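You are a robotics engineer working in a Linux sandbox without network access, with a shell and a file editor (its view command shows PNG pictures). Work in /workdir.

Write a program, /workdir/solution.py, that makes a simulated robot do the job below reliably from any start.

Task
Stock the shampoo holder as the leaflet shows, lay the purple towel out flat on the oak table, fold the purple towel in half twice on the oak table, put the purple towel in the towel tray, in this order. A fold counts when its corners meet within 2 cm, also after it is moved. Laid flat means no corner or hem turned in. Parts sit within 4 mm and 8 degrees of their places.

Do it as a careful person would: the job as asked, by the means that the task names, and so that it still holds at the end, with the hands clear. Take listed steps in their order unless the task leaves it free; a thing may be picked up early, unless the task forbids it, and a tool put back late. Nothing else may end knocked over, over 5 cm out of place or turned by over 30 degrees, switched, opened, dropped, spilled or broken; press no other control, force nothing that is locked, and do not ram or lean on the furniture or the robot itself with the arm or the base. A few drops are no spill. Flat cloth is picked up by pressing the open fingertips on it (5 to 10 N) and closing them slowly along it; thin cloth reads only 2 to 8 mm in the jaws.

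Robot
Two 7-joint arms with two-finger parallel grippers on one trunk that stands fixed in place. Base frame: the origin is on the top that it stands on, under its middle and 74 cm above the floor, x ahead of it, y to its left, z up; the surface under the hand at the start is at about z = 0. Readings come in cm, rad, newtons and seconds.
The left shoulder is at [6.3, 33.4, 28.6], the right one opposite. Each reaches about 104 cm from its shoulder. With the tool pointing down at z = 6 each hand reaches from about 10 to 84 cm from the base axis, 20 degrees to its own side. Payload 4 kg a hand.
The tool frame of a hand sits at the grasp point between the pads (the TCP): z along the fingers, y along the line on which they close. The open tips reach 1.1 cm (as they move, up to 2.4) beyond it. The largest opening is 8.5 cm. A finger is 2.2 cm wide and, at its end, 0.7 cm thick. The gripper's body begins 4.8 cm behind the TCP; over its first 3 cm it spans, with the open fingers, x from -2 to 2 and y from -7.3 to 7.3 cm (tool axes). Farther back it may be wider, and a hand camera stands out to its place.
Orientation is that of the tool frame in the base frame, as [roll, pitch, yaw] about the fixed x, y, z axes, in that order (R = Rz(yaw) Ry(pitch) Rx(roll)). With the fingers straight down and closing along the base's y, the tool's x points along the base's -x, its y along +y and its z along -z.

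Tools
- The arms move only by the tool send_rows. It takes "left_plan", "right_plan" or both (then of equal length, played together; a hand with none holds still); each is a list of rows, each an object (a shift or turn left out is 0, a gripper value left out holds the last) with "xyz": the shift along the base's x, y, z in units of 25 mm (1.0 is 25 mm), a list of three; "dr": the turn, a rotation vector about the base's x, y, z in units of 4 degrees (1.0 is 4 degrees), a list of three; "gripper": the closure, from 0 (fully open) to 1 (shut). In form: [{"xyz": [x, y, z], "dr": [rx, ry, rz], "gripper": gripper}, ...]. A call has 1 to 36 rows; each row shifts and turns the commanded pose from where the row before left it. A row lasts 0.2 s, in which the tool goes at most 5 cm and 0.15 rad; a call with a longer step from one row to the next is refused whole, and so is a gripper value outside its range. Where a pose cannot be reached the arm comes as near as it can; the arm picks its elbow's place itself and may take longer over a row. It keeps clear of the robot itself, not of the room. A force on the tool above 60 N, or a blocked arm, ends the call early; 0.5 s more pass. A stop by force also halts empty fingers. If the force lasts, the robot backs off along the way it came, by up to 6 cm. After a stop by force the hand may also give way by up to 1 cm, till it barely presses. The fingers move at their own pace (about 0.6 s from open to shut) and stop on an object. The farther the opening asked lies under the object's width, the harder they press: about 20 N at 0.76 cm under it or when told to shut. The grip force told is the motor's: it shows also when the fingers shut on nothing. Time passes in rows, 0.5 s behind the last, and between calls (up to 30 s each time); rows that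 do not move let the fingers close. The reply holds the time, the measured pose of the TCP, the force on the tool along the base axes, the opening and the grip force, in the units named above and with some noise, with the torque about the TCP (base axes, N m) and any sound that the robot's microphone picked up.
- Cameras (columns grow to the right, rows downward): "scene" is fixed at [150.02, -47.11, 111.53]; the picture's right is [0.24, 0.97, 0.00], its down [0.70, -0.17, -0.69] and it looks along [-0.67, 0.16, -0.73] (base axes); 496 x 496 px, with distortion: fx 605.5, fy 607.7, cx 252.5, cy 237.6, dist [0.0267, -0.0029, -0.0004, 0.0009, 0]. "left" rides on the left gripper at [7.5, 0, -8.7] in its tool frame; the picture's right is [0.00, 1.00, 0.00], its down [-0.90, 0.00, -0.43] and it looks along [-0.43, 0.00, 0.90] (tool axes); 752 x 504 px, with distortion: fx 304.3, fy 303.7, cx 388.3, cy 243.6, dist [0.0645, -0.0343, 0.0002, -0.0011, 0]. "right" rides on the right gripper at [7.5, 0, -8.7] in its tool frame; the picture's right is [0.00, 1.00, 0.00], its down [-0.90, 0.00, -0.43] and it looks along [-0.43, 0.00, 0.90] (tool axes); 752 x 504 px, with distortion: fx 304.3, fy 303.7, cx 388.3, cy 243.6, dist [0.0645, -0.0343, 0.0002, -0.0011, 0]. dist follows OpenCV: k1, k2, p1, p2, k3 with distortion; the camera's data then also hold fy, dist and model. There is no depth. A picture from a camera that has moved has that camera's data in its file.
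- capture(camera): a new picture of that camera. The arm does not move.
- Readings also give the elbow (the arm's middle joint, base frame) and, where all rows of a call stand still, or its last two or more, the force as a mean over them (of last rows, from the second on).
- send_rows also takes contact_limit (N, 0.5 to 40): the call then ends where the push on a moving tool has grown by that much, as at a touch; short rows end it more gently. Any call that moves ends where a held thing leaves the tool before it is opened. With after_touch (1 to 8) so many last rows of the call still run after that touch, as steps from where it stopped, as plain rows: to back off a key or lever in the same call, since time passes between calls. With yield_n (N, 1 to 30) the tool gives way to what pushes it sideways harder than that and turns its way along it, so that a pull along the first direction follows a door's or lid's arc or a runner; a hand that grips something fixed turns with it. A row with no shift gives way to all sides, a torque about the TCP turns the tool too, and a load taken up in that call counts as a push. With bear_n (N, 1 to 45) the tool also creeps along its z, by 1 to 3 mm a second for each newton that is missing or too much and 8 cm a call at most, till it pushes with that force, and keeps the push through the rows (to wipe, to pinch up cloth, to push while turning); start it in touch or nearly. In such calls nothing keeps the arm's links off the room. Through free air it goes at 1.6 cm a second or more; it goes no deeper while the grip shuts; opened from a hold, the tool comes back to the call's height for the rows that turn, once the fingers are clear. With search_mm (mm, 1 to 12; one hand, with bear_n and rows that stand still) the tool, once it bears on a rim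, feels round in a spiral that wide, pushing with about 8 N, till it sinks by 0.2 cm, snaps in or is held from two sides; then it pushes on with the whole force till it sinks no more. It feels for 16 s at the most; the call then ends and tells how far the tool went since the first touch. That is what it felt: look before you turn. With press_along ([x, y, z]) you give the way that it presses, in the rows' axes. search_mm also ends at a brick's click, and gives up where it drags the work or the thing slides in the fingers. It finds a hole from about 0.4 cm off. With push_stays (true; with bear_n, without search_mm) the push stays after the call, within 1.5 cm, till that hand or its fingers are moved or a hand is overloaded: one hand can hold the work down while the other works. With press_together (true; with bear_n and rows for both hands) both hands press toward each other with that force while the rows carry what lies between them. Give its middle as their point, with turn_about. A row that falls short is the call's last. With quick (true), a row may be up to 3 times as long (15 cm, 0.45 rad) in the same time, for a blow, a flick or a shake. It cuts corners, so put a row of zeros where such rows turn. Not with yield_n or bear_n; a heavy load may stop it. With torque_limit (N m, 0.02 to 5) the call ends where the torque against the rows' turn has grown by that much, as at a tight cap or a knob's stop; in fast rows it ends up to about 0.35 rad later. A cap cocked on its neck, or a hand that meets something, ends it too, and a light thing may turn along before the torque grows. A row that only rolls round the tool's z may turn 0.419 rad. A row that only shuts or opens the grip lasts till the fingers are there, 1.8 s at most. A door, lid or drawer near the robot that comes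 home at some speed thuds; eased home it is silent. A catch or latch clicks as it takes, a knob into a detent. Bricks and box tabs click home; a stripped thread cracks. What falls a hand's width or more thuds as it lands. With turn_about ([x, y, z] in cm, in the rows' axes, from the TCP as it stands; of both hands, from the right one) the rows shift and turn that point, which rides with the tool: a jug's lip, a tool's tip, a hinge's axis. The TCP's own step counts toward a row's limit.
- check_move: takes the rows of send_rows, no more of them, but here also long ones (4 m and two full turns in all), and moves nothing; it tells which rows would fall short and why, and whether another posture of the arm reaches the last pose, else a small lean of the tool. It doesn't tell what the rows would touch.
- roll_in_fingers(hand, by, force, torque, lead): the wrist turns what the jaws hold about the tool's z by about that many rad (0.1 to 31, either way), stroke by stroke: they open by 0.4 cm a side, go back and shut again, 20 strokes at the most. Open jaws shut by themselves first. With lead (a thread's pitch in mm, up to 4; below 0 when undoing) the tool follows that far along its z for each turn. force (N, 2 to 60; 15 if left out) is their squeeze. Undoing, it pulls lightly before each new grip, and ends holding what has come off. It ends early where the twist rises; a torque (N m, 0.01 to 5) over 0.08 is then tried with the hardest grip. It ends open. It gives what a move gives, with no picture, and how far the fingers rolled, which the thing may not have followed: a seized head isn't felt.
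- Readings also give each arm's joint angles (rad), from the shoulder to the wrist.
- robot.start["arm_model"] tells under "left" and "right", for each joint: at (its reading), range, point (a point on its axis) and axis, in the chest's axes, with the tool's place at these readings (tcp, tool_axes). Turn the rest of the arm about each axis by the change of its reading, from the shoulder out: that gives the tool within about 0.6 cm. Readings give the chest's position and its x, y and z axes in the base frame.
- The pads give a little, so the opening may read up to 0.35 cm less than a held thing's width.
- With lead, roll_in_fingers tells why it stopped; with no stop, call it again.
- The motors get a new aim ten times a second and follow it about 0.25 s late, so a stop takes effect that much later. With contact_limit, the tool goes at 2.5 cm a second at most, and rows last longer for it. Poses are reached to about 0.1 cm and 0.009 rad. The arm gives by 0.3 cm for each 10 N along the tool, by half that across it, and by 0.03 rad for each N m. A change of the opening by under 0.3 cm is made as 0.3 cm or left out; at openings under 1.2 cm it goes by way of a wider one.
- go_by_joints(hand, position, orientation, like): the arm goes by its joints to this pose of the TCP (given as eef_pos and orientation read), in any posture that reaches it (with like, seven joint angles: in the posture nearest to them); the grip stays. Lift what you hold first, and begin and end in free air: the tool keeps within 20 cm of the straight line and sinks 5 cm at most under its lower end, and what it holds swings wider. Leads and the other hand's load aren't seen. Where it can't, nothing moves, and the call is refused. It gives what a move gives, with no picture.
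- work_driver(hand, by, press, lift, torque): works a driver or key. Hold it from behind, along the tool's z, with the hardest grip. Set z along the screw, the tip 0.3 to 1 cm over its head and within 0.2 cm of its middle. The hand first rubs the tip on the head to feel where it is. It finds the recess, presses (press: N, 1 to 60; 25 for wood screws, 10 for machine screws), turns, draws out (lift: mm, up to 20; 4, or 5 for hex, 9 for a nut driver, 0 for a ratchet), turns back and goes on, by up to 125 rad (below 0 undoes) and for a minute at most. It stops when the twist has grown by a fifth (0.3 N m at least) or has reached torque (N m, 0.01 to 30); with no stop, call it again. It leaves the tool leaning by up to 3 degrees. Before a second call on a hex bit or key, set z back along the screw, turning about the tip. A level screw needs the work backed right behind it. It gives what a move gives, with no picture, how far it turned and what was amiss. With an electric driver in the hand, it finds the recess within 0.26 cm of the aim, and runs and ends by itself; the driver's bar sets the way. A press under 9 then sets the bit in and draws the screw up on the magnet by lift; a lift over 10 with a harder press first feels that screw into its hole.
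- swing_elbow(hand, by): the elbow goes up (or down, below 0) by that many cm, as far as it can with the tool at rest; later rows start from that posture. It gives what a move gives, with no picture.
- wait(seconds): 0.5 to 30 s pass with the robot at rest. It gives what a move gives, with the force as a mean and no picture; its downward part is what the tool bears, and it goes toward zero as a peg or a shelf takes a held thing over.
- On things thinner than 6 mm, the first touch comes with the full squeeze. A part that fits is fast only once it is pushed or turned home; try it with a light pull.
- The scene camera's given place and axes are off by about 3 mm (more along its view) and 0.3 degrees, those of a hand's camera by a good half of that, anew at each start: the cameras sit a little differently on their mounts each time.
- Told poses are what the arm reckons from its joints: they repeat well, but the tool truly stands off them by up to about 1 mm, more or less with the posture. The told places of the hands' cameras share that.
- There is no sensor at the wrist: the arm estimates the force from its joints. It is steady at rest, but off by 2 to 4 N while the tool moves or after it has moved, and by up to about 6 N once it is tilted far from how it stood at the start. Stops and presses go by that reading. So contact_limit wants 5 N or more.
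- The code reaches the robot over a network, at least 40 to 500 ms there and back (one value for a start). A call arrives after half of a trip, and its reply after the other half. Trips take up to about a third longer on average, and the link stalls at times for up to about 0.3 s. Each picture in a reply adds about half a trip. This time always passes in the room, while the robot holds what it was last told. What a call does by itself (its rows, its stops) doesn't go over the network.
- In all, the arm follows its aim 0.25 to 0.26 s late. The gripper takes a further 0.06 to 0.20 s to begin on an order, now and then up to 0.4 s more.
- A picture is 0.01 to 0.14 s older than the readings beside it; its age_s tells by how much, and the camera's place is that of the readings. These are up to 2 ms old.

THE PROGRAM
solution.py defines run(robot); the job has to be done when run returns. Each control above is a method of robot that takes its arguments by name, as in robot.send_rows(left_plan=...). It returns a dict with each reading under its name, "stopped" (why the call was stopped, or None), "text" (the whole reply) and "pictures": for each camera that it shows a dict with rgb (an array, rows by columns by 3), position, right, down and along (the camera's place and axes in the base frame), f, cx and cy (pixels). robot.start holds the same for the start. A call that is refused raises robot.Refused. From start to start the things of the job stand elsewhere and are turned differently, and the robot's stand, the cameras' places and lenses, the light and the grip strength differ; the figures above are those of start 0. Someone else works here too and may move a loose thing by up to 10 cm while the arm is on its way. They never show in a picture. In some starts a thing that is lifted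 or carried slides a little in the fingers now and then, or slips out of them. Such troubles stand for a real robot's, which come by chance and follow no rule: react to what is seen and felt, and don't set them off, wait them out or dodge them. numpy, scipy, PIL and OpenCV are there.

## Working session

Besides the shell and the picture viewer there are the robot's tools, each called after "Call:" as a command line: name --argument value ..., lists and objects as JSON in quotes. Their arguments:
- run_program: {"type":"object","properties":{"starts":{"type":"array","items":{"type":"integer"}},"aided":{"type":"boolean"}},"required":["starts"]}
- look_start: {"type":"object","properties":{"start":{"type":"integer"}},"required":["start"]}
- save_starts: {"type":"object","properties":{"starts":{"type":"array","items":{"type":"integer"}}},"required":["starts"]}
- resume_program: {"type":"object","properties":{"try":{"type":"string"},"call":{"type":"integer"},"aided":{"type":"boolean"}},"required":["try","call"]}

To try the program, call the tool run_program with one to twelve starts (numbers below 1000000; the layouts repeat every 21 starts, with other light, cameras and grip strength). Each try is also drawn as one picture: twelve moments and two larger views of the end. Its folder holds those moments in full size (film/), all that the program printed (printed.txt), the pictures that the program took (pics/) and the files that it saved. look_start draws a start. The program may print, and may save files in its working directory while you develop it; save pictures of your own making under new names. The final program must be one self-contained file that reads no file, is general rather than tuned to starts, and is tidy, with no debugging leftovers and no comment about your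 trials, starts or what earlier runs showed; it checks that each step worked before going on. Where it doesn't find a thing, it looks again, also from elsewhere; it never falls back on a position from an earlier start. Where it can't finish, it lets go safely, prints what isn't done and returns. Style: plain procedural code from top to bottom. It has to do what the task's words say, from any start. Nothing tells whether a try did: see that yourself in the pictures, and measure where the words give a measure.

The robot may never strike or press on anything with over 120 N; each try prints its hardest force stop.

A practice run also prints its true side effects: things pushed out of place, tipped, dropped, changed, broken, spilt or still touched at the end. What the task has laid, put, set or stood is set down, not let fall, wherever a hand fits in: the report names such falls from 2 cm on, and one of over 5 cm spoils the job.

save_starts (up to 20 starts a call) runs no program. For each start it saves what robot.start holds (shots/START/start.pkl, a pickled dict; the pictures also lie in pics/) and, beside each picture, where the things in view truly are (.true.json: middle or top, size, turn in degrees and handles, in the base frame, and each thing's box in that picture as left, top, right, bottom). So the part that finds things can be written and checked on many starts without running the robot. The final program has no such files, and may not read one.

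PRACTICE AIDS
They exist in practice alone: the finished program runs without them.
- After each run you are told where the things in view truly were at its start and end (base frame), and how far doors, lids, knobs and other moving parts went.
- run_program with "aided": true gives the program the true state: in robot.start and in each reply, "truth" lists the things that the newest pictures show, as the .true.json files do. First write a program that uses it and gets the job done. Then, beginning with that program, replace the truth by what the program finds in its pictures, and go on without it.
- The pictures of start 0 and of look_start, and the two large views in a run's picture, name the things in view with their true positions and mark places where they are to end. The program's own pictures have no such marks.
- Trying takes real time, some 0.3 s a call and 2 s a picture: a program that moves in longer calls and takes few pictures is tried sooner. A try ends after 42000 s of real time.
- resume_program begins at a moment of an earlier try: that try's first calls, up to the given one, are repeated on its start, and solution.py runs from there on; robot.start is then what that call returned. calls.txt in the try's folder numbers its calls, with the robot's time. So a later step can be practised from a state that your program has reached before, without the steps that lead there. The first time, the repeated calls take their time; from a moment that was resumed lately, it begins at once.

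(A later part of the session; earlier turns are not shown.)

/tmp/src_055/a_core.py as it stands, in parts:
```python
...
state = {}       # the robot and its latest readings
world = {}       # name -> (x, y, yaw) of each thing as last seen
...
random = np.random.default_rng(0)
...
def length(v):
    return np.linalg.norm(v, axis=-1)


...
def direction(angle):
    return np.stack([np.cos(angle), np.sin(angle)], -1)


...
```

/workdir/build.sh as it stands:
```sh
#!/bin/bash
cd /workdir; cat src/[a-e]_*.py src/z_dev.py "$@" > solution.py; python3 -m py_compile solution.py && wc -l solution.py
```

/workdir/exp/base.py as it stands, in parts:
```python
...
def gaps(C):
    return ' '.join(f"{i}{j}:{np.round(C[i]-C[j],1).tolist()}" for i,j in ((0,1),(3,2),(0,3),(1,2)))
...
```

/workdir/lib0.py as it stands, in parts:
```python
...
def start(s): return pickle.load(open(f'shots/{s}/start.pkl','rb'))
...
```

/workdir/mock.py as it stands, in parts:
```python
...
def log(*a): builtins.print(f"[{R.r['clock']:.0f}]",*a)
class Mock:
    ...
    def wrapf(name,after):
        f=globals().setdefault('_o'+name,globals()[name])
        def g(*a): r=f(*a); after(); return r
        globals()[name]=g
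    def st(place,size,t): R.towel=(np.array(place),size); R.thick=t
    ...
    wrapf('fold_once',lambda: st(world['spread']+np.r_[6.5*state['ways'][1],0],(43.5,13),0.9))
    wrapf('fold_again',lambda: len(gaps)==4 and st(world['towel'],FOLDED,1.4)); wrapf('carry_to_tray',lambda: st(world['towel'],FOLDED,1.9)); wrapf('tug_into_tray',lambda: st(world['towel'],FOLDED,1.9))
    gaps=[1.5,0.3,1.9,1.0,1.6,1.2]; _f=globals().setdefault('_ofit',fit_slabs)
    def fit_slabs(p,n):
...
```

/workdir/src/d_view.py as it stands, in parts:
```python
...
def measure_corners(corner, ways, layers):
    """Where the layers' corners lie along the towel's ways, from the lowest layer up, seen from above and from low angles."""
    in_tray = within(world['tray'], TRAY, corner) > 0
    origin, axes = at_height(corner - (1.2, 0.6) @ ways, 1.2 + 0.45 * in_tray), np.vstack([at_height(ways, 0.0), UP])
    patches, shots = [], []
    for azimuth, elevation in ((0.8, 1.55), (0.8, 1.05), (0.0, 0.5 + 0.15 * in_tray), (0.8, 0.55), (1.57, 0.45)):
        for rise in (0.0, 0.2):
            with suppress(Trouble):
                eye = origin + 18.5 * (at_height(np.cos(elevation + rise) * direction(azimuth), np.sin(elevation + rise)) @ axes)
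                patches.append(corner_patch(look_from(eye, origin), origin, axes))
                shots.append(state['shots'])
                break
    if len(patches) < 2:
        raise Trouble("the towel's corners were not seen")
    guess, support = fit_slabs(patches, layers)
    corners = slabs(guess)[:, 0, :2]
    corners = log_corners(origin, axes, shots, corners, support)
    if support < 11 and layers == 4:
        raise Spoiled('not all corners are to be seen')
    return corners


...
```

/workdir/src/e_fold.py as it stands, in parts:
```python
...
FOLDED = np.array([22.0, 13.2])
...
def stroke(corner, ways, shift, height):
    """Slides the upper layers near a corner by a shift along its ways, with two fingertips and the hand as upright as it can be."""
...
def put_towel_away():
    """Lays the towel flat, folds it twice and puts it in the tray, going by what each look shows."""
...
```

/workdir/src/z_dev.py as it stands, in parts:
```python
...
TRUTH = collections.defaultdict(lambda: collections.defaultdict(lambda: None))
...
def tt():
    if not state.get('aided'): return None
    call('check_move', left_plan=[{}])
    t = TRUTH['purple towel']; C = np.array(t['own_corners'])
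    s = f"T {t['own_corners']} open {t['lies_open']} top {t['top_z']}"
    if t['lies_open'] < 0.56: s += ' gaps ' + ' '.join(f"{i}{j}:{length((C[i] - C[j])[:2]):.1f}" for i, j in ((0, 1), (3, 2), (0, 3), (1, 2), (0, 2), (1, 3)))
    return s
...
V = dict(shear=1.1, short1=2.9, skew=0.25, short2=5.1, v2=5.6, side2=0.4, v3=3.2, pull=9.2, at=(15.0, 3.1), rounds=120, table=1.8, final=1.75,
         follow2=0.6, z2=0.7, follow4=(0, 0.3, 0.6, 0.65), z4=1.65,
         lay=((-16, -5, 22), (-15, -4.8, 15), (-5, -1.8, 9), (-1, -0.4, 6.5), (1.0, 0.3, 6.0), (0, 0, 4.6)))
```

```bash
cd /workdir && FIT=1 python3 mock.py 13 2>&1 | grep -v -E "shot [0-9]|view|elbow| > " | cut -c1-170 | tail -62; cat > exp/r2.py <<'EOF'
LIMIT = 1350
V['cheat'] = True
class Timeout(BaseException): pass
_obs = observe_towel
def observe_towel(*a):
    if state['reading']['clock'] > LIMIT and (not a or a[0] < 0.5) or state['reading']['clock'] > LIMIT + 90: raise Timeout()
    V['z2'] = float(dice.choice([0.5, 0.7, 0.9]))
    return _obs(*a)
def play_strokes():
    for z in dice.permutation([2.1, 2.35, 2.6]):
        with suppress(Trouble):
            corner = np.array(TRUTH['purple towel']['own_corners'])[:, :2].mean(0) + (0.5, 0.3) @ state['ways']
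            stroke(corner, state['ways'], 1.5 * direction(dice.uniform(0, 2 * np.pi)), float(z))
_run1 = run
def run(robot):
    global dice
    dice = np.random.default_rng(int(abs(robot.start['left_eef_pos'][0]) * 1000))
    try:
        _run1(robot); play_strokes()
        while state['reading']['clock'] < LIMIT - 300:
            log('AGAIN'); put_towel_away(); log('END', tt())
    except Timeout: log('TIMEOUT')
    except Exception: log(traceback.format_exc())
EOF
./build.sh exp/r2.py; rm -rf /tmp/src_056; cp -r src /tmp/src_056
```

```text
[771] pinch left [39.0, 58.9] [-1.0, -0.0] tilt -0.0 shift -0.15 1.0
[777]    shut True -0.1 1.8 [0.7, 0.1, -0.2]
[783] pinch right [39.6, 22.7] [-1.0, 0.0] tilt -0.0 shift -0.15 1.0
[789]    shut True -0.1 1.8 [-0.7, 1.1, 0.7]
[793]    hang [[0.7, 0.1, -0.2], [-0.7, 1.1, 0.7]] None
[796]    taut True 41.5 [[0.7, 0.1, -0.2], [-0.7, 1.1, 0.7]] None
[801]    laid [1.8, 1.8] None
[813] towel [30.94, 40.73, 1.59] [43.49, 25.98] area 0.99 1 None
[813] sizes [[43.44, 43.35], [25.81, 25.81]] 0.991 tray -35.92
[813] flat? [[43.36, 25.88], [43.33, 25.92]] -0.15 [0.96, 0.95, 0.93, 0.91]
[813] STAGE 1
[813] flat? [[43.36, 25.88], [43.33, 25.92]] -0.15 [0.96, 0.95, 0.93, 0.91]
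[813] plan F1 6.1
[816] pinch left [17.7, 60.3] [1.0, 0.02] tilt -0.2 shift -0.1 1.0
[823]    shut True -0.1 1.8 [0.7, 0.1, -0.2]
[832] pinch right [18.3, 20.6] [1.0, 0.02] tilt -0.0 shift -0.05 1.0
[838]    shut True -0.1 1.8 [-0.7, 1.1, 0.7]
[840]    left behind 0.0 1.0 1.8 None
[841]    left behind 0.0 1.0 1.8 None
[844]    laid [1.8, 1.8] None
[855] towel [37.43, 40.82, 1.59] [43.44, 12.99] area 0.491 1 None
[855] sizes [[43.21, 43.23], [12.78, 12.9]] 0.985 tray -22.92
[855] STAGE 2
[867] CORNERS half 
      EST 1.00 u   0.0   0.0 v   0.0   1.0 support 50 shots [42, 43, 44, 45, 46]
[867] STROKE [0.0, -1.3] 0.7 right [0.0, 0.0] 3.9 [[0.017, -1.0], [1.0, 0.017]] None
[882]    stroked None
[890] towel [37.42, 40.84, 1.59] [42.99, 12.82] area 0.48 1 None
[890] sizes [[42.76, 42.77], [12.61, 12.61]] 0.985 tray -22.87
[890] STAGE 2
[902] CORNERS half 
      EST 1.60 u   0.0   0.0 v   0.0   1.6 support 50 shots [48, 49, 50, 51, 52]
[902] STROKE [0.0, -2.3] 0.7 right [0.0, 0.0] 3.7 [[0.018, -1.0], [1.0, 0.018]] None
[918]    stroked None
[926] towel [37.43, 40.84, 1.59] [42.96, 12.84] area 0.48 1 None
[926] sizes [[42.76, 42.78], [12.61, 12.61]] 0.985 tray -22.87
[926] STAGE 2
[938] CORNERS half 
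      EST 1.20 u   0.0   0.0 v   0.0   1.2 support 50 shots [54, 55, 56, 57, 58]
[938] plan F2 10.7
[940] pinch left [38.5, 19.4] [-0.02, 1.0] tilt -0.0 shift -0.4 1.0
[948]    shut True -0.2 1.8 [0.7, 0.1, -0.2]
[950]    left behind 0.0 1.0 1.8 None
[955]    laid [1.8] None
[959] towel [37.43, 40.92, 1.59] [42.91, 12.83] area 0.48 1 None
[959] sizes [[42.76, 42.76], [12.75, 12.61]] 0.987 tray -22.8
[959] STAGE 2
[972] Traceback (most recent call last):
  File "/workdir/mock.py", line 57, in <module>
    try: put_towel_away(); draw_back(); log('OK',k,time.time()-t0)
         ~~~~~~~~~~~~~~^^
  File "<string>", line 2062, in put_towel_away
  File "/workdir/mock.py", line 45, in g
    def g(*a): r=f(*a); after(); return r
                 ~^^^^
  File "<string>", line 1959, in fold_again
  File "<string>", line 1821, in measure_corners
  File "/workdir/mock.py", line 55, in fit_slabs
    g[n-1,1]=gaps.pop(0)/1.2; return g,50
             ~~~~~~~~^^^
IndexError: pop from empty list

2188 solution.py
```

```bash
cd /workdir && python3 - <<'EOF'
s=open('/workdir/mock.py').read()
s=s.replace("wrapf('fold_again',lambda: len(gaps)==4 and st(world['towel'],FOLDED,1.4))","wrapf('fold_again',lambda: length(world['towel'][:2]-R.towel[0][:2])>5 and st(world['towel'],FOLDED,1.4))")
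s=s.replace("gaps=[1.5,0.3,1.9,1.0,1.6,1.2]","gaps=[1.5,0.3,1.9,1.0,1.6,1.2,1,1,1,1]").replace("g[n-1,1]=gaps.pop(0)/1.2;","g[n//2:n,1]=gaps.pop(0)/1.2;")
open('/workdir/mock.py','w').write(s)
EOF
python3 mock.py 13 2>&1 | grep -v -E "shot [0-9]|view|elbow| > |pinch|shut" | cut -c1-150 | tail -48
```

```text
[656] sizes [[43.21, 43.23], [12.78, 12.9]] 0.985 tray -22.92
[656] STAGE 2
[668] CORNERS half 
      EST 1.50 u   0.0   0.0 v   0.0   1.5 support 50 shots [12, 13, 14, 15, 16]
[668] STROKE [0.0, -2.2] 0.7 right [0.0, 0.0] 3.9 [[0.017, -1.0], [1.0, 0.017]] None
[684]    stroked None
[692] towel [37.42, 40.84, 1.59] [42.99, 12.82] area 0.48 1 None
[692] sizes [[42.76, 42.77], [12.61, 12.61]] 0.985 tray -22.87
[692] STAGE 2
[704] CORNERS half 
      EST 0.30 u   0.0   0.0 v   0.0   0.3 support 50 shots [18, 19, 20, 21, 22]
[704] plan F2 10.7
[716]    left behind 0.0 1.0 1.8 None
[721]    laid [1.8] None
[725] towel [37.23, 51.7, 1.59] [21.96, 13.17] area 0.251 1 None
[725] sizes [[21.77, 21.79], [12.99, 13.09]] 0.983 tray -23.06
[725] STAGE 3
[736] CORNERS table 
      EST 1.90 u   0.0   0.0   0.0   0.0 v   0.0   0.0   1.9   1.9 support 50 shots [26, 27, 28, 29, 30]
[736] STROKE [0.0, -2.5] 1.65 left [0.0, 0.0] 4.3 [[-0.017, 1.0], [1.0, 0.017]] None
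[747]    stroked None
[750] towel [37.23, 51.69, 1.59] [21.7, 13.01] area 0.245 1 None
[750] sizes [[21.48, 21.49], [12.9, 12.9]] 0.983 tray -22.94
[750] STAGE 3
[760] CORNERS table 
      EST 1.00 u   0.0   0.0   0.0   0.0 v   0.0   0.0   1.0   1.0 support 50 shots [32, 33, 34, 35, 36]
[763] tray [68.16, 45.5, 1.58] [68.15, 45.5, 1.58] 1.0 [None]
[763] plan carry 8.7 [[1.0, 0.01], [0.01, -1.0]]
[788]    laid [1.8] None
[797] towel [75.14, 45.55, 0.0] [21.91, 13.19] area 0.253 1 None
[797] sizes [[21.87, 21.9], [13.05, 13.05]] 0.989 tray -3.48
[797] STAGE 4
[797] plan tug 1.9
[809]    laid [1.8] None
[814] towel [68.15, 45.5, 0.0] [21.9, 13.2] area 0.253 1 None
[814] sizes [[21.88, 21.9], [13.05, 13.05]] 0.99 tray 3.41
[814] STAGE 4
[815] tray [68.15, 45.5, 1.58] [68.14, 45.5, 1.58] 1.0 [None]
[826] CORNERS tray 
      EST 1.60 u   0.0   0.0   0.0   0.0 v   0.0   0.0   1.6   1.6 support 50 shots [43, 44, 45]
[826] STROKE [0.0, -2.5] 2.1 left [0.0, 0.0] 1.7 [[1.0, 0.0], [0.0, -1.0]] None
[837]    stroked None
[841] towel [68.15, 45.5, 0.0] [21.9, 13.2] area 0.253 1 None
[841] sizes [[21.87, 21.9], [13.05, 13.05]] 0.989 tray 3.42
[841] STAGE 4
[851] CORNERS tray 
      EST 1.20 u   0.0   0.0   0.0   0.0 v   0.0   0.0   1.2   1.2 support 50 shots [47, 48, 49]
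[856] OK 13 20.978126287460327
```

```bash
cd /workdir && ALL=1 python3 cfit.py 055_start156,055_start151
```

```text
start156:66    table est 1.00 tru 4.25 du  -0.8   0.7  -0.7   0.7 dv  -1.4   1.1  -1.1   2.8 score 13
start156:122   table est 1.54 tru 1.32 du   0.1  -0.1   0.2  -0.1 dv  -0.1   0.9   0.1  -0.1 score 12
start151:60    table est 1.43 tru 1.42 du   0.2  -0.1  -0.0   0.0 dv  -0.1  -0.2   0.2   0.1 score 46
start151:70    tray  est 1.43 tru 1.61 du   0.2  -0.2  -0.0   0.0 dv   0.0  -0.1   0.3  -0.0 score 28
4 gap err mean -0.80 median|.| 0.20  >0.25: 1  >0.5: 1 layer err median [0.22, 0.55, 0.25, 0.14] >0.5 [1 2 1 1] time 16.7
```

```bash
cd /workdir && sed -i 's/support < 11 and/support < 15 and/' src/d_view.py && ./build.sh exp/r2.py; rm -rf /tmp/src_056; cp -r src /tmp/src_056
```

```text
2188 solution.py
```

Call:
run_program --starts '[157,158,159,160,162,164,165,166,167,175,176,182]' --aided true

```text
start 157: the program ran to its end; ended at 1406 s after 658 calls; force stops 0; side effects: none; picture: runs/056_start157/film.png
truly, at the start (base frame, cm): shampoo holder middle [50.8, -27.5, 1.5], turned 178.0 degrees; small shampoo bottle middle [71.0, -54.4, 5.8], turned 102.0 degrees; small rinse bottle middle [71.0, -37.8, 5.8], turned -63.0 degrees; scalp tonic bottle middle [85.0, -29.6, 5.8], turned -78.0 degrees; small mask tub middle [63.1, -14.8, 2.1], turned -160.0 degrees; scalp brush middle [70.9, -27.8, 2.4], turned -139.0 degrees; purple towel middle [64.5, 3.7, 2.1], its own corners [[68.3, 3.8, 0.3], [71.1, -4.7, 3.2], [68.5, -5.1, 4.4], [47.8, 8.6, 0.7]], 29% lying open; oak table top [49.8, -1.0, 0.0], turned 90.0 degrees; towel tray top [68.0, 35.5, 0.5], turned 90.0 degrees; shampoo holder leaflet middle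 [29.1, -20.1, 13.3], turned 91.0 degrees; towel tray middle [68.0, 35.5, 1.1], turned 90.0 degrees
truly, at the end (base frame, cm): shampoo holder middle [50.8, -27.6, 1.5], turned 177.0 degrees; small shampoo bottle middle [56.7, -31.5, 6.6], turned 178.0 degrees; small rinse bottle middle [50.7, -31.3, 6.6], turned -48.0 degrees; scalp tonic bottle middle [44.8, -30.9, 6.6], turned -124.0 degrees; small mask tub middle [54.9, -24.9, 2.9], turned 50.0 degrees; scalp brush middle [47.0, -24.7, 3.2], turned 101.0 degrees; purple towel middle [37.1, 33.2, 0.8], its own corners [[51.5, 25.8, 0.3], [43.0, 10.2, 0.7], [46.9, 53.0, 0.3], [23.6, 53.2, 0.5]], 62% lying open; oak table top [49.8, -1.0, 0.0], turned 90.0 degrees; towel tray top [68.0, 35.5, 0.5], turned 90.0 degrees; towel tray middle [68.0, 35.5, 1.1], turned 90.0 degrees; shampoo holder leaflet middle [29.1, -20.1, 13.3], turned 91.0 degrees

start 158: the program ran to its end; ended at 1395 s after 667 calls; force stops 0; side effects: none; picture: runs/056_start158/film.png
truly, at the start (base frame, cm): shampoo holder middle [59.5, -30.3, 1.5], turned -149.0 degrees; small shampoo bottle middle [66.3, -5.4, 5.8], turned -154.0 degrees; small rinse bottle middle [53.6, -2.2, 5.8], turned 33.0 degrees; scalp tonic bottle middle [77.1, -24.8, 5.8], turned -65.0 degrees; small mask tub middle [76.9, -13.8, 2.1], turned -24.0 degrees; scalp brush middle [78.8, -37.5, 2.4], turned 57.0 degrees; purple towel middle [60.2, 8.9, 2.1], its own corners [[63.6, 9.1, 0.3], [66.8, 1.3, 3.3], [64.2, 0.2, 4.4], [43.1, 13.9, 0.8]], 30% lying open; oak table top [49.8, 9.0, 0.0], turned 90.0 degrees; towel tray top [68.0, 45.5, 0.5], turned 90.0 degrees; shampoo holder leaflet middle [26.8, -11.4, 13.3], turned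 93.0 degrees; towel tray middle [68.0, 45.5, 1.1], turned 90.0 degrees
truly, at the end (base frame, cm): shampoo holder middle [59.5, -30.2, 1.5], turned -149.0 degrees; small shampoo bottle middle [66.4, -30.2, 6.6], turned 176.0 degrees; small rinse bottle middle [61.4, -33.3, 6.6], turned 63.0 degrees; scalp tonic bottle middle [56.2, -36.3, 6.6], turned -5.0 degrees; small mask tub middle [61.2, -25.8, 2.9], turned -144.0 degrees; scalp brush middle [54.6, -29.9, 3.2], turned -63.0 degrees; purple towel middle [25.8, 36.7, 0.7], its own corners [[41.5, 26.5, 1.0], [20.4, 11.7, 2.5], [38.6, 47.6, 0.9], [16.4, 59.7, 0.7]], 63% lying open; oak table top [49.8, 9.0, 0.0], turned 90.0 degrees; towel tray top [68.0, 45.5, 0.5], turned 90.0 degrees; shampoo holder leaflet middle [26.8, -11.4, 13.3], turned 93.0 degrees

start 159: the program ran to its end; ended at 1419 s after 672 calls; force stops 0; side effects: none; picture: runs/056_start159/film.png
truly, at the start (base frame, cm): shampoo holder middle [49.7, -35.6, 1.5], turned -96.0 degrees; small shampoo bottle middle [50.4, -16.1, 5.8], turned -6.0 degrees; small rinse bottle middle [67.3, -37.8, 5.8], turned -93.0 degrees; scalp tonic bottle middle [86.1, -24.5, 5.8], turned 149.0 degrees; small mask tub middle [67.5, -27.4, 2.1], turned 160.0 degrees; scalp brush middle [62.9, -52.2, 2.4], turned -82.0 degrees; purple towel middle [61.7, -3.5, 2.1], its own corners [[64.2, -1.7, 0.3], [71.9, -8.1, 1.2], [70.1, -8.3, 4.8], [45.5, -8.7, 0.7]], 29% lying open; oak table top [49.7, -1.0, 0.0], turned 90.0 degrees; towel tray top [68.0, 35.5, 0.5], turned 90.0 degrees; shampoo holder leaflet middle [28.3, -25.3, 13.3], turned 96.0 degrees; towel tray middle [68.0, 35.5, 1.1], turned 90.0 degrees
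truly, at the end (base frame, cm): shampoo holder middle [49.7, -35.6, 1.5], turned -96.0 degrees; small shampoo bottle middle [54.0, -30.1, 6.6], turned -21.0 degrees; small rinse bottle middle [53.4, -36.1, 6.6], turned -48.0 degrees; scalp tonic bottle middle [52.7, -42.0, 6.6], turned -167.0 degrees; small mask tub middle [47.1, -31.1, 2.9], turned 70.0 degrees; scalp brush middle [46.6, -39.3, 3.2], turned 68.0 degrees; purple towel middle [32.1, 45.5, 1.5], its own corners [[30.0, 34.6, 1.7], [33.3, 32.8, 0.3], [31.0, 33.1, 0.5], [28.8, 35.1, 0.3]], 27% lying open; oak table top [49.7, -1.0, 0.0], turned 90.0 degrees; towel tray top [68.0, 35.5, 0.5], turned 90.0 degrees; towel tray middle [68.0, 35.5, 1.1], turned 90.0 degrees; shampoo holder leaflet middle [28.3, -25.3, 13.3], turned 96.0 degrees

start 160: the program ran to its end; ended at 1384 s after 641 calls; force stops 0; side effects: none; picture: runs/056_start160/film.png
truly, at the start (base frame, cm): shampoo holder middle [51.8, -18.1, 1.5], turned -31.0 degrees; small shampoo bottle middle [74.7, -21.3, 5.8], turned 55.0 degrees; small rinse bottle middle [65.0, -33.8, 5.8], turned 133.0 degrees; scalp tonic bottle middle [58.0, -1.1, 5.8], turned -32.0 degrees; small mask tub middle [67.5, -46.6, 2.1], turned -95.0 degrees; scalp brush middle [70.4, -10.6, 2.4], turned 153.0 degrees; purple towel middle [61.2, 14.9, 2.1], its own corners [[64.0, 16.2, 0.3], [70.8, 10.0, 1.8], [69.2, 9.5, 4.8], [44.6, 10.6, 0.7]], 30% lying open; oak table top [49.8, 9.0, 0.0], turned 90.0 degrees; towel tray top [68.0, 45.5, 0.5], turned 90.0 degrees; shampoo holder leaflet middle [26.7, -9.9, 13.3], turned 97.0 degrees
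truly, at the end (base frame, cm): shampoo holder middle [51.8, -18.1, 1.5], turned -31.0 degrees; small shampoo bottle middle [48.6, -12.0, 6.6], turned -65.0 degrees; small rinse bottle middle [53.6, -15.1, 6.6], turned -107.0 degrees; scalp tonic bottle middle [58.7, -18.2, 6.6], turned 119.0 degrees; small mask tub middle [46.9, -18.7, 2.9], turned -50.0 degrees; scalp brush middle [53.6, -22.8, 3.2], turned -132.0 degrees; purple towel middle [31.5, 40.6, 0.3], its own corners [[17.7, 61.5, 1.9], [43.5, 62.5, 0.3], [44.6, 18.9, 0.3], [18.2, 19.1, 0.3]], 99% lying open; oak table top [49.8, 9.0, 0.0], turned 90.0 degrees; towel tray top [68.0, 45.5, 0.5], turned 90.0 degrees; shampoo holder leaflet middle [26.7, -9.9, 13.3], turned 97.0 degrees

start 162: the program ran to its end; ended at 1369 s after 691 calls; force stops 0; side effects: none; picture: runs/056_start162/film.png
truly, at the start (base frame, cm): shampoo holder middle [58.6, -35.8, 1.5], turned 5.0 degrees; small shampoo bottle middle [86.5, -22.2, 5.8], turned 2.0 degrees; small rinse bottle middle [71.3, -47.3, 5.8], turned -13.0 degrees; scalp tonic bottle middle [76.7, -30.5, 5.8], turned -22.0 degrees; small mask tub middle [75.8, -40.0, 2.1], turned 119.0 degrees; scalp brush middle [57.3, -15.6, 2.4], turned 60.0 degrees; purple towel middle [69.7, 7.9, 2.2], its own corners [[72.3, 7.9, 0.3], [76.9, -0.3, 2.6], [75.2, 0.3, 5.2], [52.4, 9.2, 0.8]], 31% lying open; oak table top [54.8, 4.0, 0.0], turned 90.0 degrees; towel tray top [73.0, 40.5, 0.5], turned 90.0 degrees; shampoo holder leaflet middle [33.2, -15.1, 13.3], turned 91.0 degrees
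truly, at the end (base frame, cm): shampoo holder middle [58.6, -35.8, 1.5], turned 5.0 degrees; small shampoo bottle middle [52.3, -32.7, 6.6], turned -85.0 degrees; small rinse bottle middle [58.3, -32.1, 6.6], turned 153.0 degrees; scalp tonic bottle middle [64.2, -31.7, 6.6], turned 128.0 degrees; small mask tub middle [54.9, -38.9, 2.9], turned -136.0 degrees; scalp brush middle [62.9, -38.3, 3.2], turned 47.0 degrees; purple towel middle [36.9, 37.9, 0.3], its own corners [[51.6, 58.4, 0.3], [26.6, 60.4, 1.0], [22.4, 17.0, 0.6], [49.0, 15.5, 0.8]], 99% lying open; oak table top [54.8, 4.0, 0.0], turned 90.0 degrees; towel tray top [73.0, 40.5, 0.5], turned 90.0 degrees; towel tray middle [73.0, 40.5, 1.1], turned 90.0 degrees; shampoo holder leaflet middle [33.2, -15.1, 13.3], turned 91.0 degrees

start 164: the program ran to its end; ended at 785 s after 431 calls; force stops 0; side effects: basin tonic on the floor; picture: runs/056_start164/film.png
truly, at the start (base frame, cm): shampoo holder middle [59.2, -43.9, 1.5], turned 17.0 degrees; small shampoo bottle middle [84.6, -35.4, 5.8], turned -161.0 degrees; small rinse bottle middle [70.8, -20.9, 5.8], turned -116.0 degrees; scalp tonic bottle middle [81.2, -25.8, 5.8], turned -43.0 degrees; small mask tub middle [53.8, -19.9, 2.1], turned -89.0 degrees; scalp brush middle [75.8, -49.0, 2.4], turned -22.0 degrees; purple towel middle [39.3, -10.7, 2.1], its own corners [[40.5, -8.2, 0.3], [50.1, -10.2, 2.3], [48.8, -10.6, 5.2], [28.0, -23.7, 0.8]], 30% lying open; oak table top [28.8, -22.1, 0.0], turned 135.0 degrees; towel tray top [15.9, 16.6, 0.5], turned 135.0 degrees; shampoo holder leaflet middle [34.3, -57.8, 13.3], turned 130.0 degrees
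truly, at the end (base frame, cm): shampoo holder middle [59.2, -43.9, 1.5], turned 17.0 degrees; small shampoo bottle middle [88.3, -32.6, 1.9], turned -25.0 degrees; small rinse bottle middle [70.8, -20.9, 5.8], turned -116.0 degrees; small mask tub middle [53.8, -19.9, 2.1], turned -89.0 degrees; scalp brush middle [75.8, -49.0, 2.4], turned -22.0 degrees; purple towel middle [39.3, -10.7, 2.1], its own corners [[40.5, -8.2, 0.3], [50.1, -10.2, 2.3], [48.8, -10.6, 5.2], [28.0, -23.7, 0.8]], 30% lying open; oak table top [28.8, -22.1, 0.0], turned 135.0 degrees; towel tray top [15.9, 16.6, 0.5], turned 135.0 degrees; shampoo holder leaflet middle [34.3, -57.8, 13.3], turned 130.0 degrees
Stopped, since a part would not go into its seat. Not done: stocking the shampoo holder; laying out the purple towel, folding it twice and putting it in the tray; checking that the holder is still stocked

start 165: the program ran to its end; ended at 1405 s after 604 calls; force stops 0; side effects: none; picture: runs/056_start165/film.png
truly, at the start (base frame, cm): shampoo holder middle [58.5, -46.9, 1.5], turned -14.0 degrees; small shampoo bottle middle [52.6, -29.7, 5.8], turned -66.0 degrees; small rinse bottle middle [71.4, -17.2, 5.8], turned -135.0 degrees; scalp tonic bottle middle [48.1, -20.5, 5.8], turned -157.0 degrees; small mask tub middle [57.5, -8.9, 2.1], turned -178.0 degrees; scalp brush middle [76.1, -32.7, 2.4], turned 74.0 degrees; purple towel middle [36.4, -10.1, 2.0], its own corners [[38.9, -8.8, 0.3], [48.5, -11.6, 3.7], [44.6, -15.1, 3.6], [19.3, -13.9, 0.7]], 30% lying open; oak table top [28.8, -22.1, 0.0], turned 135.0 degrees; towel tray top [15.9, 16.6, 0.5], turned 135.0 degrees; shampoo holder leaflet middle [34.3, -54.0, 13.3], turned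 136.0 degrees
truly, at the end (base frame, cm): shampoo holder middle [58.5, -47.1, 1.5], turned -14.0 degrees; small shampoo bottle middle [53.6, -42.1, 6.6], turned -97.0 degrees; small rinse bottle middle [59.4, -43.5, 6.6], turned -15.0 degrees; scalp tonic bottle middle [65.2, -45.0, 6.6], turned -52.0 degrees; small mask tub middle [53.8, -49.2, 2.9], turned -144.0 degrees; scalp brush middle [61.6, -50.7, 3.2], turned -30.0 degrees; purple towel middle [44.4, -8.6, 0.9], its own corners [[61.0, -22.7, 0.6], [41.8, -14.8, 1.5], [24.6, 3.4, 0.3], [30.7, -20.4, 0.9]], 56% lying open; towel tray top [15.9, 16.6, 0.5], turned 135.0 degrees; towel tray middle [15.9, 16.6, 1.1], turned 135.0 degrees; shampoo holder leaflet middle [34.3, -54.0, 13.3], turned 136.0 degrees

start 166: the program ran to its end; ended at 1436 s after 757 calls; force stops 0; side effects: none; picture: runs/056_start166/film.png
truly, at the start (base frame, cm): shampoo holder middle [60.0, -21.4, 1.5], turned 177.0 degrees; small shampoo bottle middle [76.0, -16.2, 5.8], turned -100.0 degrees; small rinse bottle middle [74.4, -27.2, 5.8], turned 44.0 degrees; scalp tonic bottle middle [67.9, 0.2, 5.8], turned 43.0 degrees; small mask tub middle [69.7, -39.3, 2.1], turned 120.0 degrees; scalp brush middle [85.6, -22.8, 2.4], turned -139.0 degrees; purple towel middle [63.3, 19.8, 2.1], its own corners [[66.5, 21.6, 0.3], [73.1, 15.6, 2.9], [71.1, 14.3, 4.4], [46.1, 16.3, 0.8]], 29% lying open; oak table top [54.8, 14.0, 0.0], turned 90.0 degrees; towel tray top [73.0, 50.5, 0.5], turned 90.0 degrees; shampoo holder leaflet middle [37.0, -15.0, 13.3], turned 87.0 degrees
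truly, at the end (base frame, cm): shampoo holder middle [60.0, -21.4, 1.5], turned 177.0 degrees; small shampoo bottle middle [65.8, -25.2, 6.6], turned -55.0 degrees; small rinse bottle middle [59.8, -24.9, 6.6], turned 59.0 degrees; scalp tonic bottle middle [53.8, -24.5, 6.6], turned 12.0 degrees; small mask tub middle [64.1, -18.7, 2.9], turned 15.0 degrees; scalp brush middle [56.1, -18.3, 3.2], turned 101.0 degrees; purple towel middle [41.0, 39.8, 0.7], its own corners [[45.5, 19.2, 2.0], [44.0, 17.4, 1.1], [48.7, 60.3, 0.3], [49.3, 61.6, 1.7]], 51% lying open; oak table top [54.8, 14.0, 0.0], turned 90.0 degrees; towel tray top [73.0, 50.5, 0.5], turned 90.0 degrees

start 167: the program ran to its end; ended at 1482 s after 775 calls; force stops 0; side effects: none; picture: runs/056_start167/film.png
truly, at the start (base frame, cm): shampoo holder middle [58.6, -42.7, 1.5], turned 135.0 degrees; small shampoo bottle middle [80.1, -30.1, 5.8], turned -129.0 degrees; small rinse bottle middle [43.5, -26.6, 5.8], turned -66.0 degrees; scalp tonic bottle middle [73.2, -46.7, 5.8], turned -53.0 degrees; small mask tub middle [70.5, -33.2, 2.1], turned 116.0 degrees; scalp brush middle [57.6, -14.3, 2.4], turned 43.0 degrees; purple towel middle [38.8, -11.8, 2.0], its own corners [[40.5, -9.1, 0.3], [49.1, -11.0, 2.8], [48.2, -11.7, 4.3], [25.8, -23.4, 0.8]], 30% lying open; oak table top [28.8, -22.1, 0.0], turned 135.0 degrees; towel tray top [15.9, 16.6, 0.5], turned 135.0 degrees; shampoo holder leaflet middle [37.4, -58.8, 13.3], turned 118.0 degrees; towel tray middle [15.9, 16.6, 1.1], turned 135.0 degrees
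truly, at the end (base frame, cm): shampoo holder middle [58.5, -42.9, 1.5], turned 134.0 degrees; small shampoo bottle middle [59.9, -49.7, 6.6], turned 77.0 degrees; small rinse bottle middle [55.8, -45.4, 6.6], turned 22.0 degrees; scalp tonic bottle middle [51.7, -41.1, 6.6], turned -69.0 degrees; small mask tub middle [63.4, -43.8, 2.9], turned -61.0 degrees; scalp brush middle [57.7, -38.1, 3.2], turned -166.0 degrees; purple towel middle [16.1, 16.7, 1.6], its own corners [[26.2, 19.5, 2.6], [28.0, 20.8, 2.0], [28.2, 20.8, 1.3], [28.1, 20.4, 0.7]], 27% lying open; oak table top [28.8, -22.1, 0.0], turned 135.0 degrees; towel tray top [15.9, 16.6, 0.5], turned 135.0 degrees; shampoo holder leaflet middle [37.4, -58.8, 13.3], turned 118.0 degrees

start 175: the program ran to its end; ended at 1490 s after 598 calls; force stops 0; side effects: none; picture: runs/056_start175/film.png
truly, at the start (base frame, cm): shampoo holder middle [48.9, -38.9, 1.5], turned -13.0 degrees; small shampoo bottle middle [64.0, -28.7, 5.8], turned 175.0 degrees; small rinse bottle middle [55.0, -10.0, 5.8], turned -41.0 degrees; scalp tonic bottle middle [75.5, -28.3, 5.8], turned -164.0 degrees; small mask tub middle [60.0, -22.0, 2.1], turned -137.0 degrees; scalp brush middle [82.2, -33.8, 2.4], turned 76.0 degrees; purple towel middle [40.6, -11.9, 2.1], its own corners [[41.3, -8.4, 0.3], [50.4, -7.9, 2.7], [50.2, -10.0, 4.5], [31.6, -27.0, 0.7]], 29% lying open; oak table top [28.8, -22.1, 0.0], turned 135.0 degrees; towel tray top [15.9, 16.6, 0.5], turned 135.0 degrees; shampoo holder leaflet middle [34.7, -56.8, 13.3], turned 136.0 degrees; towel tray middle [15.9, 16.6, 1.1], turned 135.0 degrees
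truly, at the end (base frame, cm): shampoo holder middle [48.9, -38.9, 1.5], turned -13.0 degrees; small shampoo bottle middle [43.9, -34.1, 6.6], turned 130.0 degrees; small rinse bottle middle [49.7, -35.5, 6.6], turned 65.0 degrees; scalp tonic bottle middle [55.6, -36.8, 6.6], turned -28.0 degrees; small mask tub middle [44.4, -40.7, 2.9], turned -92.0 degrees; scalp brush middle [52.0, -42.7, 3.2], turned 121.0 degrees; purple towel middle [40.7, 1.1, 1.2], its own corners [[44.1, 13.1, 0.9], [42.6, 13.5, 0.4], [42.5, 12.3, 2.5], [43.3, 13.0, 1.7]], 27% lying open; oak table top [28.8, -22.1, 0.0], turned 135.0 degrees; towel tray top [15.9, 16.6, 0.5], turned 135.0 degrees; shampoo holder leaflet middle [34.7, -56.8, 13.3], turned 136.0 degrees; towel tray middle [15.9, 16.6, 1.1], turned 135.0 degrees

start 176: the program ran to its end; ended at 1474 s after 813 calls; force stops 0; side effects: none; picture: runs/056_start176/film.png
truly, at the start (base frame, cm): shampoo holder middle [49.6, -29.7, 1.5], turned -79.0 degrees; small shampoo bottle middle [80.9, -43.6, 5.8], turned 7.0 degrees; small rinse bottle middle [75.0, -50.2, 5.8], turned -126.0 degrees; scalp tonic bottle middle [66.7, -37.0, 5.8], turned 169.0 degrees; small mask tub middle [74.8, -21.6, 2.1], turned -6.0 degrees; scalp brush middle [65.1, -24.4, 2.4], turned 51.0 degrees; purple towel middle [61.4, 1.9, 2.1], its own corners [[64.5, 2.7, 0.3], [70.1, -4.0, 2.2], [68.1, -4.8, 5.0], [44.0, -0.8, 0.8]], 31% lying open; oak table top [49.8, 4.0, 0.0], turned 90.0 degrees; towel tray top [68.0, 40.5, 0.5], turned 90.0 degrees; towel tray middle [68.0, 40.5, 1.1], turned 90.0 degrees
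truly, at the end (base frame, cm): shampoo holder middle [49.6, -29.7, 1.5], turned -79.0 degrees; small shampoo bottle middle [51.9, -23.1, 6.6], turned -38.0 degrees; small rinse bottle middle [53.0, -28.9, 6.6], turned -36.0 degrees; scalp tonic bottle middle [54.1, -34.9, 6.6], turned -118.0 degrees; small mask tub middle [45.9, -26.3, 2.9], turned 70.0 degrees; scalp brush middle [47.5, -34.3, 3.2], turned 6.0 degrees; purple towel middle [37.0, 47.4, 1.1], its own corners [[44.0, 57.2, 0.3], [44.1, 58.0, 0.8], [43.9, 57.8, 1.5], [43.1, 56.6, 2.1]], 26% lying open; oak table top [49.8, 4.0, 0.0], turned 90.0 degrees; towel tray top [68.0, 40.5, 0.5], turned 90.0 degrees; towel tray middle [68.0, 40.5, 1.1], turned 90.0 degrees; shampoo holder leaflet middle [26.6, -28.5, 13.3], turned 90.0 degrees

start 182: the program ran to its end; ended at 1393 s after 655 calls; force stops 0; side effects: none; picture: runs/056_start182/film.png
truly, at the start (base frame, cm): shampoo holder middle [49.3, -36.4, 1.5], turned -130.0 degrees; small shampoo bottle middle [46.3, -20.5, 5.8], turned -17.0 degrees; small rinse bottle middle [56.7, -19.2, 5.8], turned 105.0 degrees; scalp tonic bottle middle [69.3, -34.8, 5.8], turned 162.0 degrees; small mask tub middle [63.7, -25.8, 2.1], turned -153.0 degrees; scalp brush middle [76.0, -29.7, 2.4], turned 150.0 degrees; purple towel middle [30.8, -12.0, 2.2], its own corners [[32.0, -9.1, 0.3], [40.9, -9.1, 2.9], [40.0, -10.5, 4.4], [20.3, -26.2, 0.8]], 30% lying open; oak table top [28.8, -22.1, 0.0], turned 135.0 degrees; towel tray top [15.9, 16.6, 0.5], turned 135.0 degrees; shampoo holder leaflet middle [34.2, -57.1, 13.3], turned 124.0 degrees; towel tray middle [15.9, 16.6, 1.1], turned 135.0 degrees
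truly, at the end (base frame, cm): shampoo holder middle [49.3, -36.4, 1.5], turned -130.0 degrees; small shampoo bottle middle [55.9, -34.2, 6.6], turned -47.0 degrees; small rinse bottle middle [52.1, -38.7, 6.6], turned 106.0 degrees; scalp tonic bottle middle [48.1, -43.3, 6.6], turned 177.0 degrees; small mask tub middle [49.8, -31.4, 2.9], turned 42.0 degrees; scalp brush middle [44.8, -37.5, 3.2], turned 153.0 degrees; purple towel middle [32.0, -8.5, 0.3], its own corners [[7.2, -13.1, 1.6], [24.3, -32.1, 0.3], [56.9, -3.4, 0.3], [38.8, 15.7, 0.3]], 99% lying open; oak table top [28.8, -22.1, 0.0], turned 135.0 degrees; towel tray top [15.9, 16.6, 0.5], turned 135.0 degrees; towel tray middle [15.9, 16.6, 1.1], turned 135.0 degrees
```

```bash
cd /workdir; ls runs | grep '^056'; wc -l src/*.py; cat runs/056_start164/log.txt | cut -c1-220 | head -120
```

```text
056_start157
056_start158
056_start159
056_start160
056_start162
056_start164
056_start165
056_start166
056_start167
056_start175
056_start176
056_start182
   381 src/a_core.py
   405 src/b_see.py
   430 src/c_stock.py
   426 src/d_towel.py
   188 src/d_view.py
   245 src/e_fold.py
    17 src/e_main.py
    73 src/z_dev.py
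  2165 total
[19]    shot 1 right call 6
[22]    shot 2 right call 8
[25]    shot 3 right call 10
[27]    shot 4 right call 12
[30]    shot 5 right call 14
[33]    shot 6 left call 17
[36]    shot 7 left call 19
[39]    shot 8 left call 21
[41]    shot 9 left call 23
[45]    shot 10 left call 25
[47]    shot 11 scene call 27
[47] tray score 0.92
[47] scores [0.77, 0.95]
[47] spot shampoo bottle [84.5, -35.5] 0.7
[47] spot rinse bottle [70.5, -21.5] 0.71
[47] spot tonic bottle [81.0, -26.0] 0.65
[47] spot mask tub [54.5, -19.5] 0.91
[47] spot scalp brush [76.0, -49.0] 0.88
[47] plan shampoo bottle right 8.2 [52.8, -42.2, 0.8] [0.49, 0.28, -0.83] [0.4, 0.4, -0.83]
[55]    shot 12 right call 29
[55] holder [59.42, -43.98, 0.29] 0.64 [59.2, -43.9, 1.5] 17.0
[59]    shot 13 right call 31
[61]    shot 14 right call 33
[65]    shot 15 right call 35
[70]    elbow [5.0, 14.4, 7.2] [1.9, 4.1, 0.5] 2.4
[70]    shot 16 right call 38
[70] calib right [59.24, -44.15, 0.18, 0.08, 0.02] 0.027
[70] label [3.89, 1.02]
[72]    shot 17 right call 40
[72] holder [59.25, -44.15, 0.29] 0.7 [59.2, -43.9, 1.5] 17.0
[76]    shot 18 right call 42
[76] nadir [84.51, -35.7, 0.0] 0.99 [[84.6, -35.4, 5.8], ('tilt', 0), ('foot_top_z', [0.0, 11.5])]
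[76] plan shampoo bottle right 11.3 [52.6, -42.4, 0.8] [0.42, 0.11, -0.9] [-0.31, -0.31, -0.9]
[78]    shot 19 right call 44
[78] pre [0.06, 0.11, 0.0] 0.97 [[84.6, -35.4, 5.8], ('tilt', 0), ('foot_top_z', [0.0, 11.5])]
[83] grip 3.72 ([-0.28, -0.09, 2.12], [[84.6, -35.5, 5.8], ('tilt', 1), ('foot_top_z', [0.0, 11.5])])
[83]    shot 20 right call 48
[86]    > 50 heard: thud
[86]    > 50 stopped in row 6 (right hand): the held thing left the tool; the commanded pose is now the measured one
[86] TROUBLE the right hand did not arrive [[86.1, -31.5, 1.9], ('tilt', 90), ('foot_top_z', [-0.3, 4.1])]
[88]    > 51 heard: thud
[97]    shot 21 right call 55
[100]    shot 22 right call 57
[102]    shot 23 right call 59
[104]    shot 24 right call 61
[106]    shot 25 right call 63
[106] search shampoo bottle 1.17 [87.2, -33.8, 3.6] [85.81, -38.2, 1.74] [0.42, 0.91, 0.02] centre [88.2, -33.1, 1.9] [[88.3, -32.6, 1.9], ('tilt', 90), ('foot_top_z', [-0.2, 4.0])]
[106] no plan shampoo bottle
[116]    shot 26 right call 65
[116] holder [59.21, -44.15, 0.29] 0.63 [59.2, -43.9, 1.5] 17.0
[116] no plan shampoo bottle
[116] TROUBLE there is no room to take the shampoo bottle [[88.3, -32.6, 1.9], ('tilt', 90), ('foot_top_z', [-0.2, 4.0])]
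[122]    shot 27 right call 68
[124]    shot 28 right call 70
[126]    shot 29 right call 72
[128]    shot 30 right call 74
[131]    shot 31 right call 76
[131] search shampoo bottle 1.11 [87.3, -33.8, 3.6] [85.72, -38.09, 2.07] [0.43, 0.9, -0.0] centre [88.1, -33.0, 2.1] [[88.3, -32.6, 1.9], ('tilt', 90), ('foot_top_z', [-0.2, 4.0])]
[131] no plan shampoo bottle
[140]    shot 32 right call 78
[140] holder [59.2, -44.13, 0.29] 0.63 [59.2, -43.9, 1.5] 17.0
[140] no plan shampoo bottle
[140] TROUBLE there is no room to take the shampoo bottle [[88.3, -32.6, 1.9], ('tilt', 90), ('foot_top_z', [-0.2, 4.0])]
[147]    shot 33 right call 81
[148]    shot 34 right call 83
[151]    shot 35 right call 85
[153]    shot 36 right call 87
[154]    shot 37 right call 89
[154] search shampoo bottle 1.09 [87.2, -33.7, 3.8] [85.77, -38.1, 1.92] [0.43, 0.9, 0.01] centre [88.2, -33.0, 2.0] [[88.3, -32.6, 1.9], ('tilt', 90), ('foot_top_z', [-0.2, 4.0])]
[154] no plan shampoo bottle
[163]    shot 38 right call 91
[163] holder [59.22, -44.12, 0.29] 0.64 [59.2, -43.9, 1.5] 17.0
[163] no plan shampoo bottle
[163] TROUBLE there is no room to take the shampoo bottle [[88.3, -32.6, 1.9], ('tilt', 90), ('foot_top_z', [-0.2, 4.0])]
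[170]    shot 39 right call 94
[172]    shot 40 right call 96
[173]    shot 41 right call 98
[176]    shot 42 right call 100
[178]    shot 43 right call 102
[178] search shampoo bottle 1.12 [87.5, -33.8, 3.0] [85.76, -38.14, 1.82] [0.43, 0.9, 0.03] centre [88.2, -33.1, 2.0] [[88.3, -32.6, 1.9], ('tilt', 90), ('foot_top_z', [-0.2, 4.0])]
[178] no plan shampoo bottle
[188]    shot 44 right call 104
[188] holder [59.21, -44.15, 0.29] 0.65 [59.2, -43.9, 1.5] 17.0
[188] no plan shampoo bottle
[188] TROUBLE there is no room to take the shampoo bottle [[88.3, -32.6, 1.9], ('tilt', 90), ('foot_top_z', [-0.2, 4.0])]
[194]    shot 45 right call 107
[197]    shot 46 right call 109
[199]    shot 47 right call 111
[201]    shot 48 right call 113
[203]    shot 49 right call 115
[203] search shampoo bottle 1.15 [87.5, -33.8, 3.0] [85.8, -38.14, 1.82] [0.43, 0.9, 0.03] centre [88.2, -33.1, 2.0] [[88.3, -32.6, 1.9], ('tilt', 90), ('foot_top_z', [-0.2, 4.0])]
[203] no plan shampoo bottle
[212]    shot 50 right call 117
[212] holder [59.16, -44.11, 0.29] 0.65 [59.2, -43.9, 1.5] 17.0
[212] no plan shampoo bottle
[212] TROUBLE there is no room to take the shampoo bottle [[88.3, -32.6, 1.9], ('tilt', 90), ('foot_top_z', [-0.2, 4.0])]
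[219]    shot 51 right call 120
[221]    shot 52 right call 122
[223]    shot 53 right call 124
[224]    shot 54 right call 126
[226]    shot 55 right call 128
[226] search shampoo bottle 1.21 [87.3, -33.9, 3.5] [85.79, -38.12, 1.81] [0.42, 0.9, 0.03] centre [88.2, -33.1, 2.0] [[88.3, -32.6, 1.9], ('tilt', 90), ('foot_top_z', [-0.2, 4.0])]
[226] no plan shampoo bottle
[236]    shot 56 right call 130
[236] holder [59.19, -44.15, 0.29] 0.65 [59.2, -43.9, 1.5] 17.0
[236] no plan shampoo bottle
[236] TROUBLE there is no room to take the shampoo bottle [[88.3, -32.6, 1.9], ('tilt', 90), ('foot_top_z', [-0.2, 4.0])]
[242]    shot 57 right call 133
[243]    shot 58 right call 135
[246]    shot 59 right call 137
[247]    shot 60 right call 139
[249]    shot 61 right call 141
[249] search shampoo bottle 1.18 [87.3, -33.8, 3.6] [85.77, -38.1, 1.93] [0.42, 0.9, 0.03] centre [88.1, -33.0, 2.1] [[88.3, -32.6, 1.9], ('tilt', 90), ('foot_top_z', [-0.2, 4.0])]
[249] no plan shampoo bottle
[258]    shot 62 right call 143
[258] holder [59.18, -44.15, 0.29] 0.66 [59.2, -43.9, 1.5] 17.0
[258] no plan shampoo bottle
[258] TROUBLE there is no room to take the shampoo bottle [[88.3, -32.6, 1.9], ('tilt', 90), ('foot_top_z', [-0.2, 4.0])]
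[264]    shot 63 right call 146
[267]    shot 64 right call 148
```

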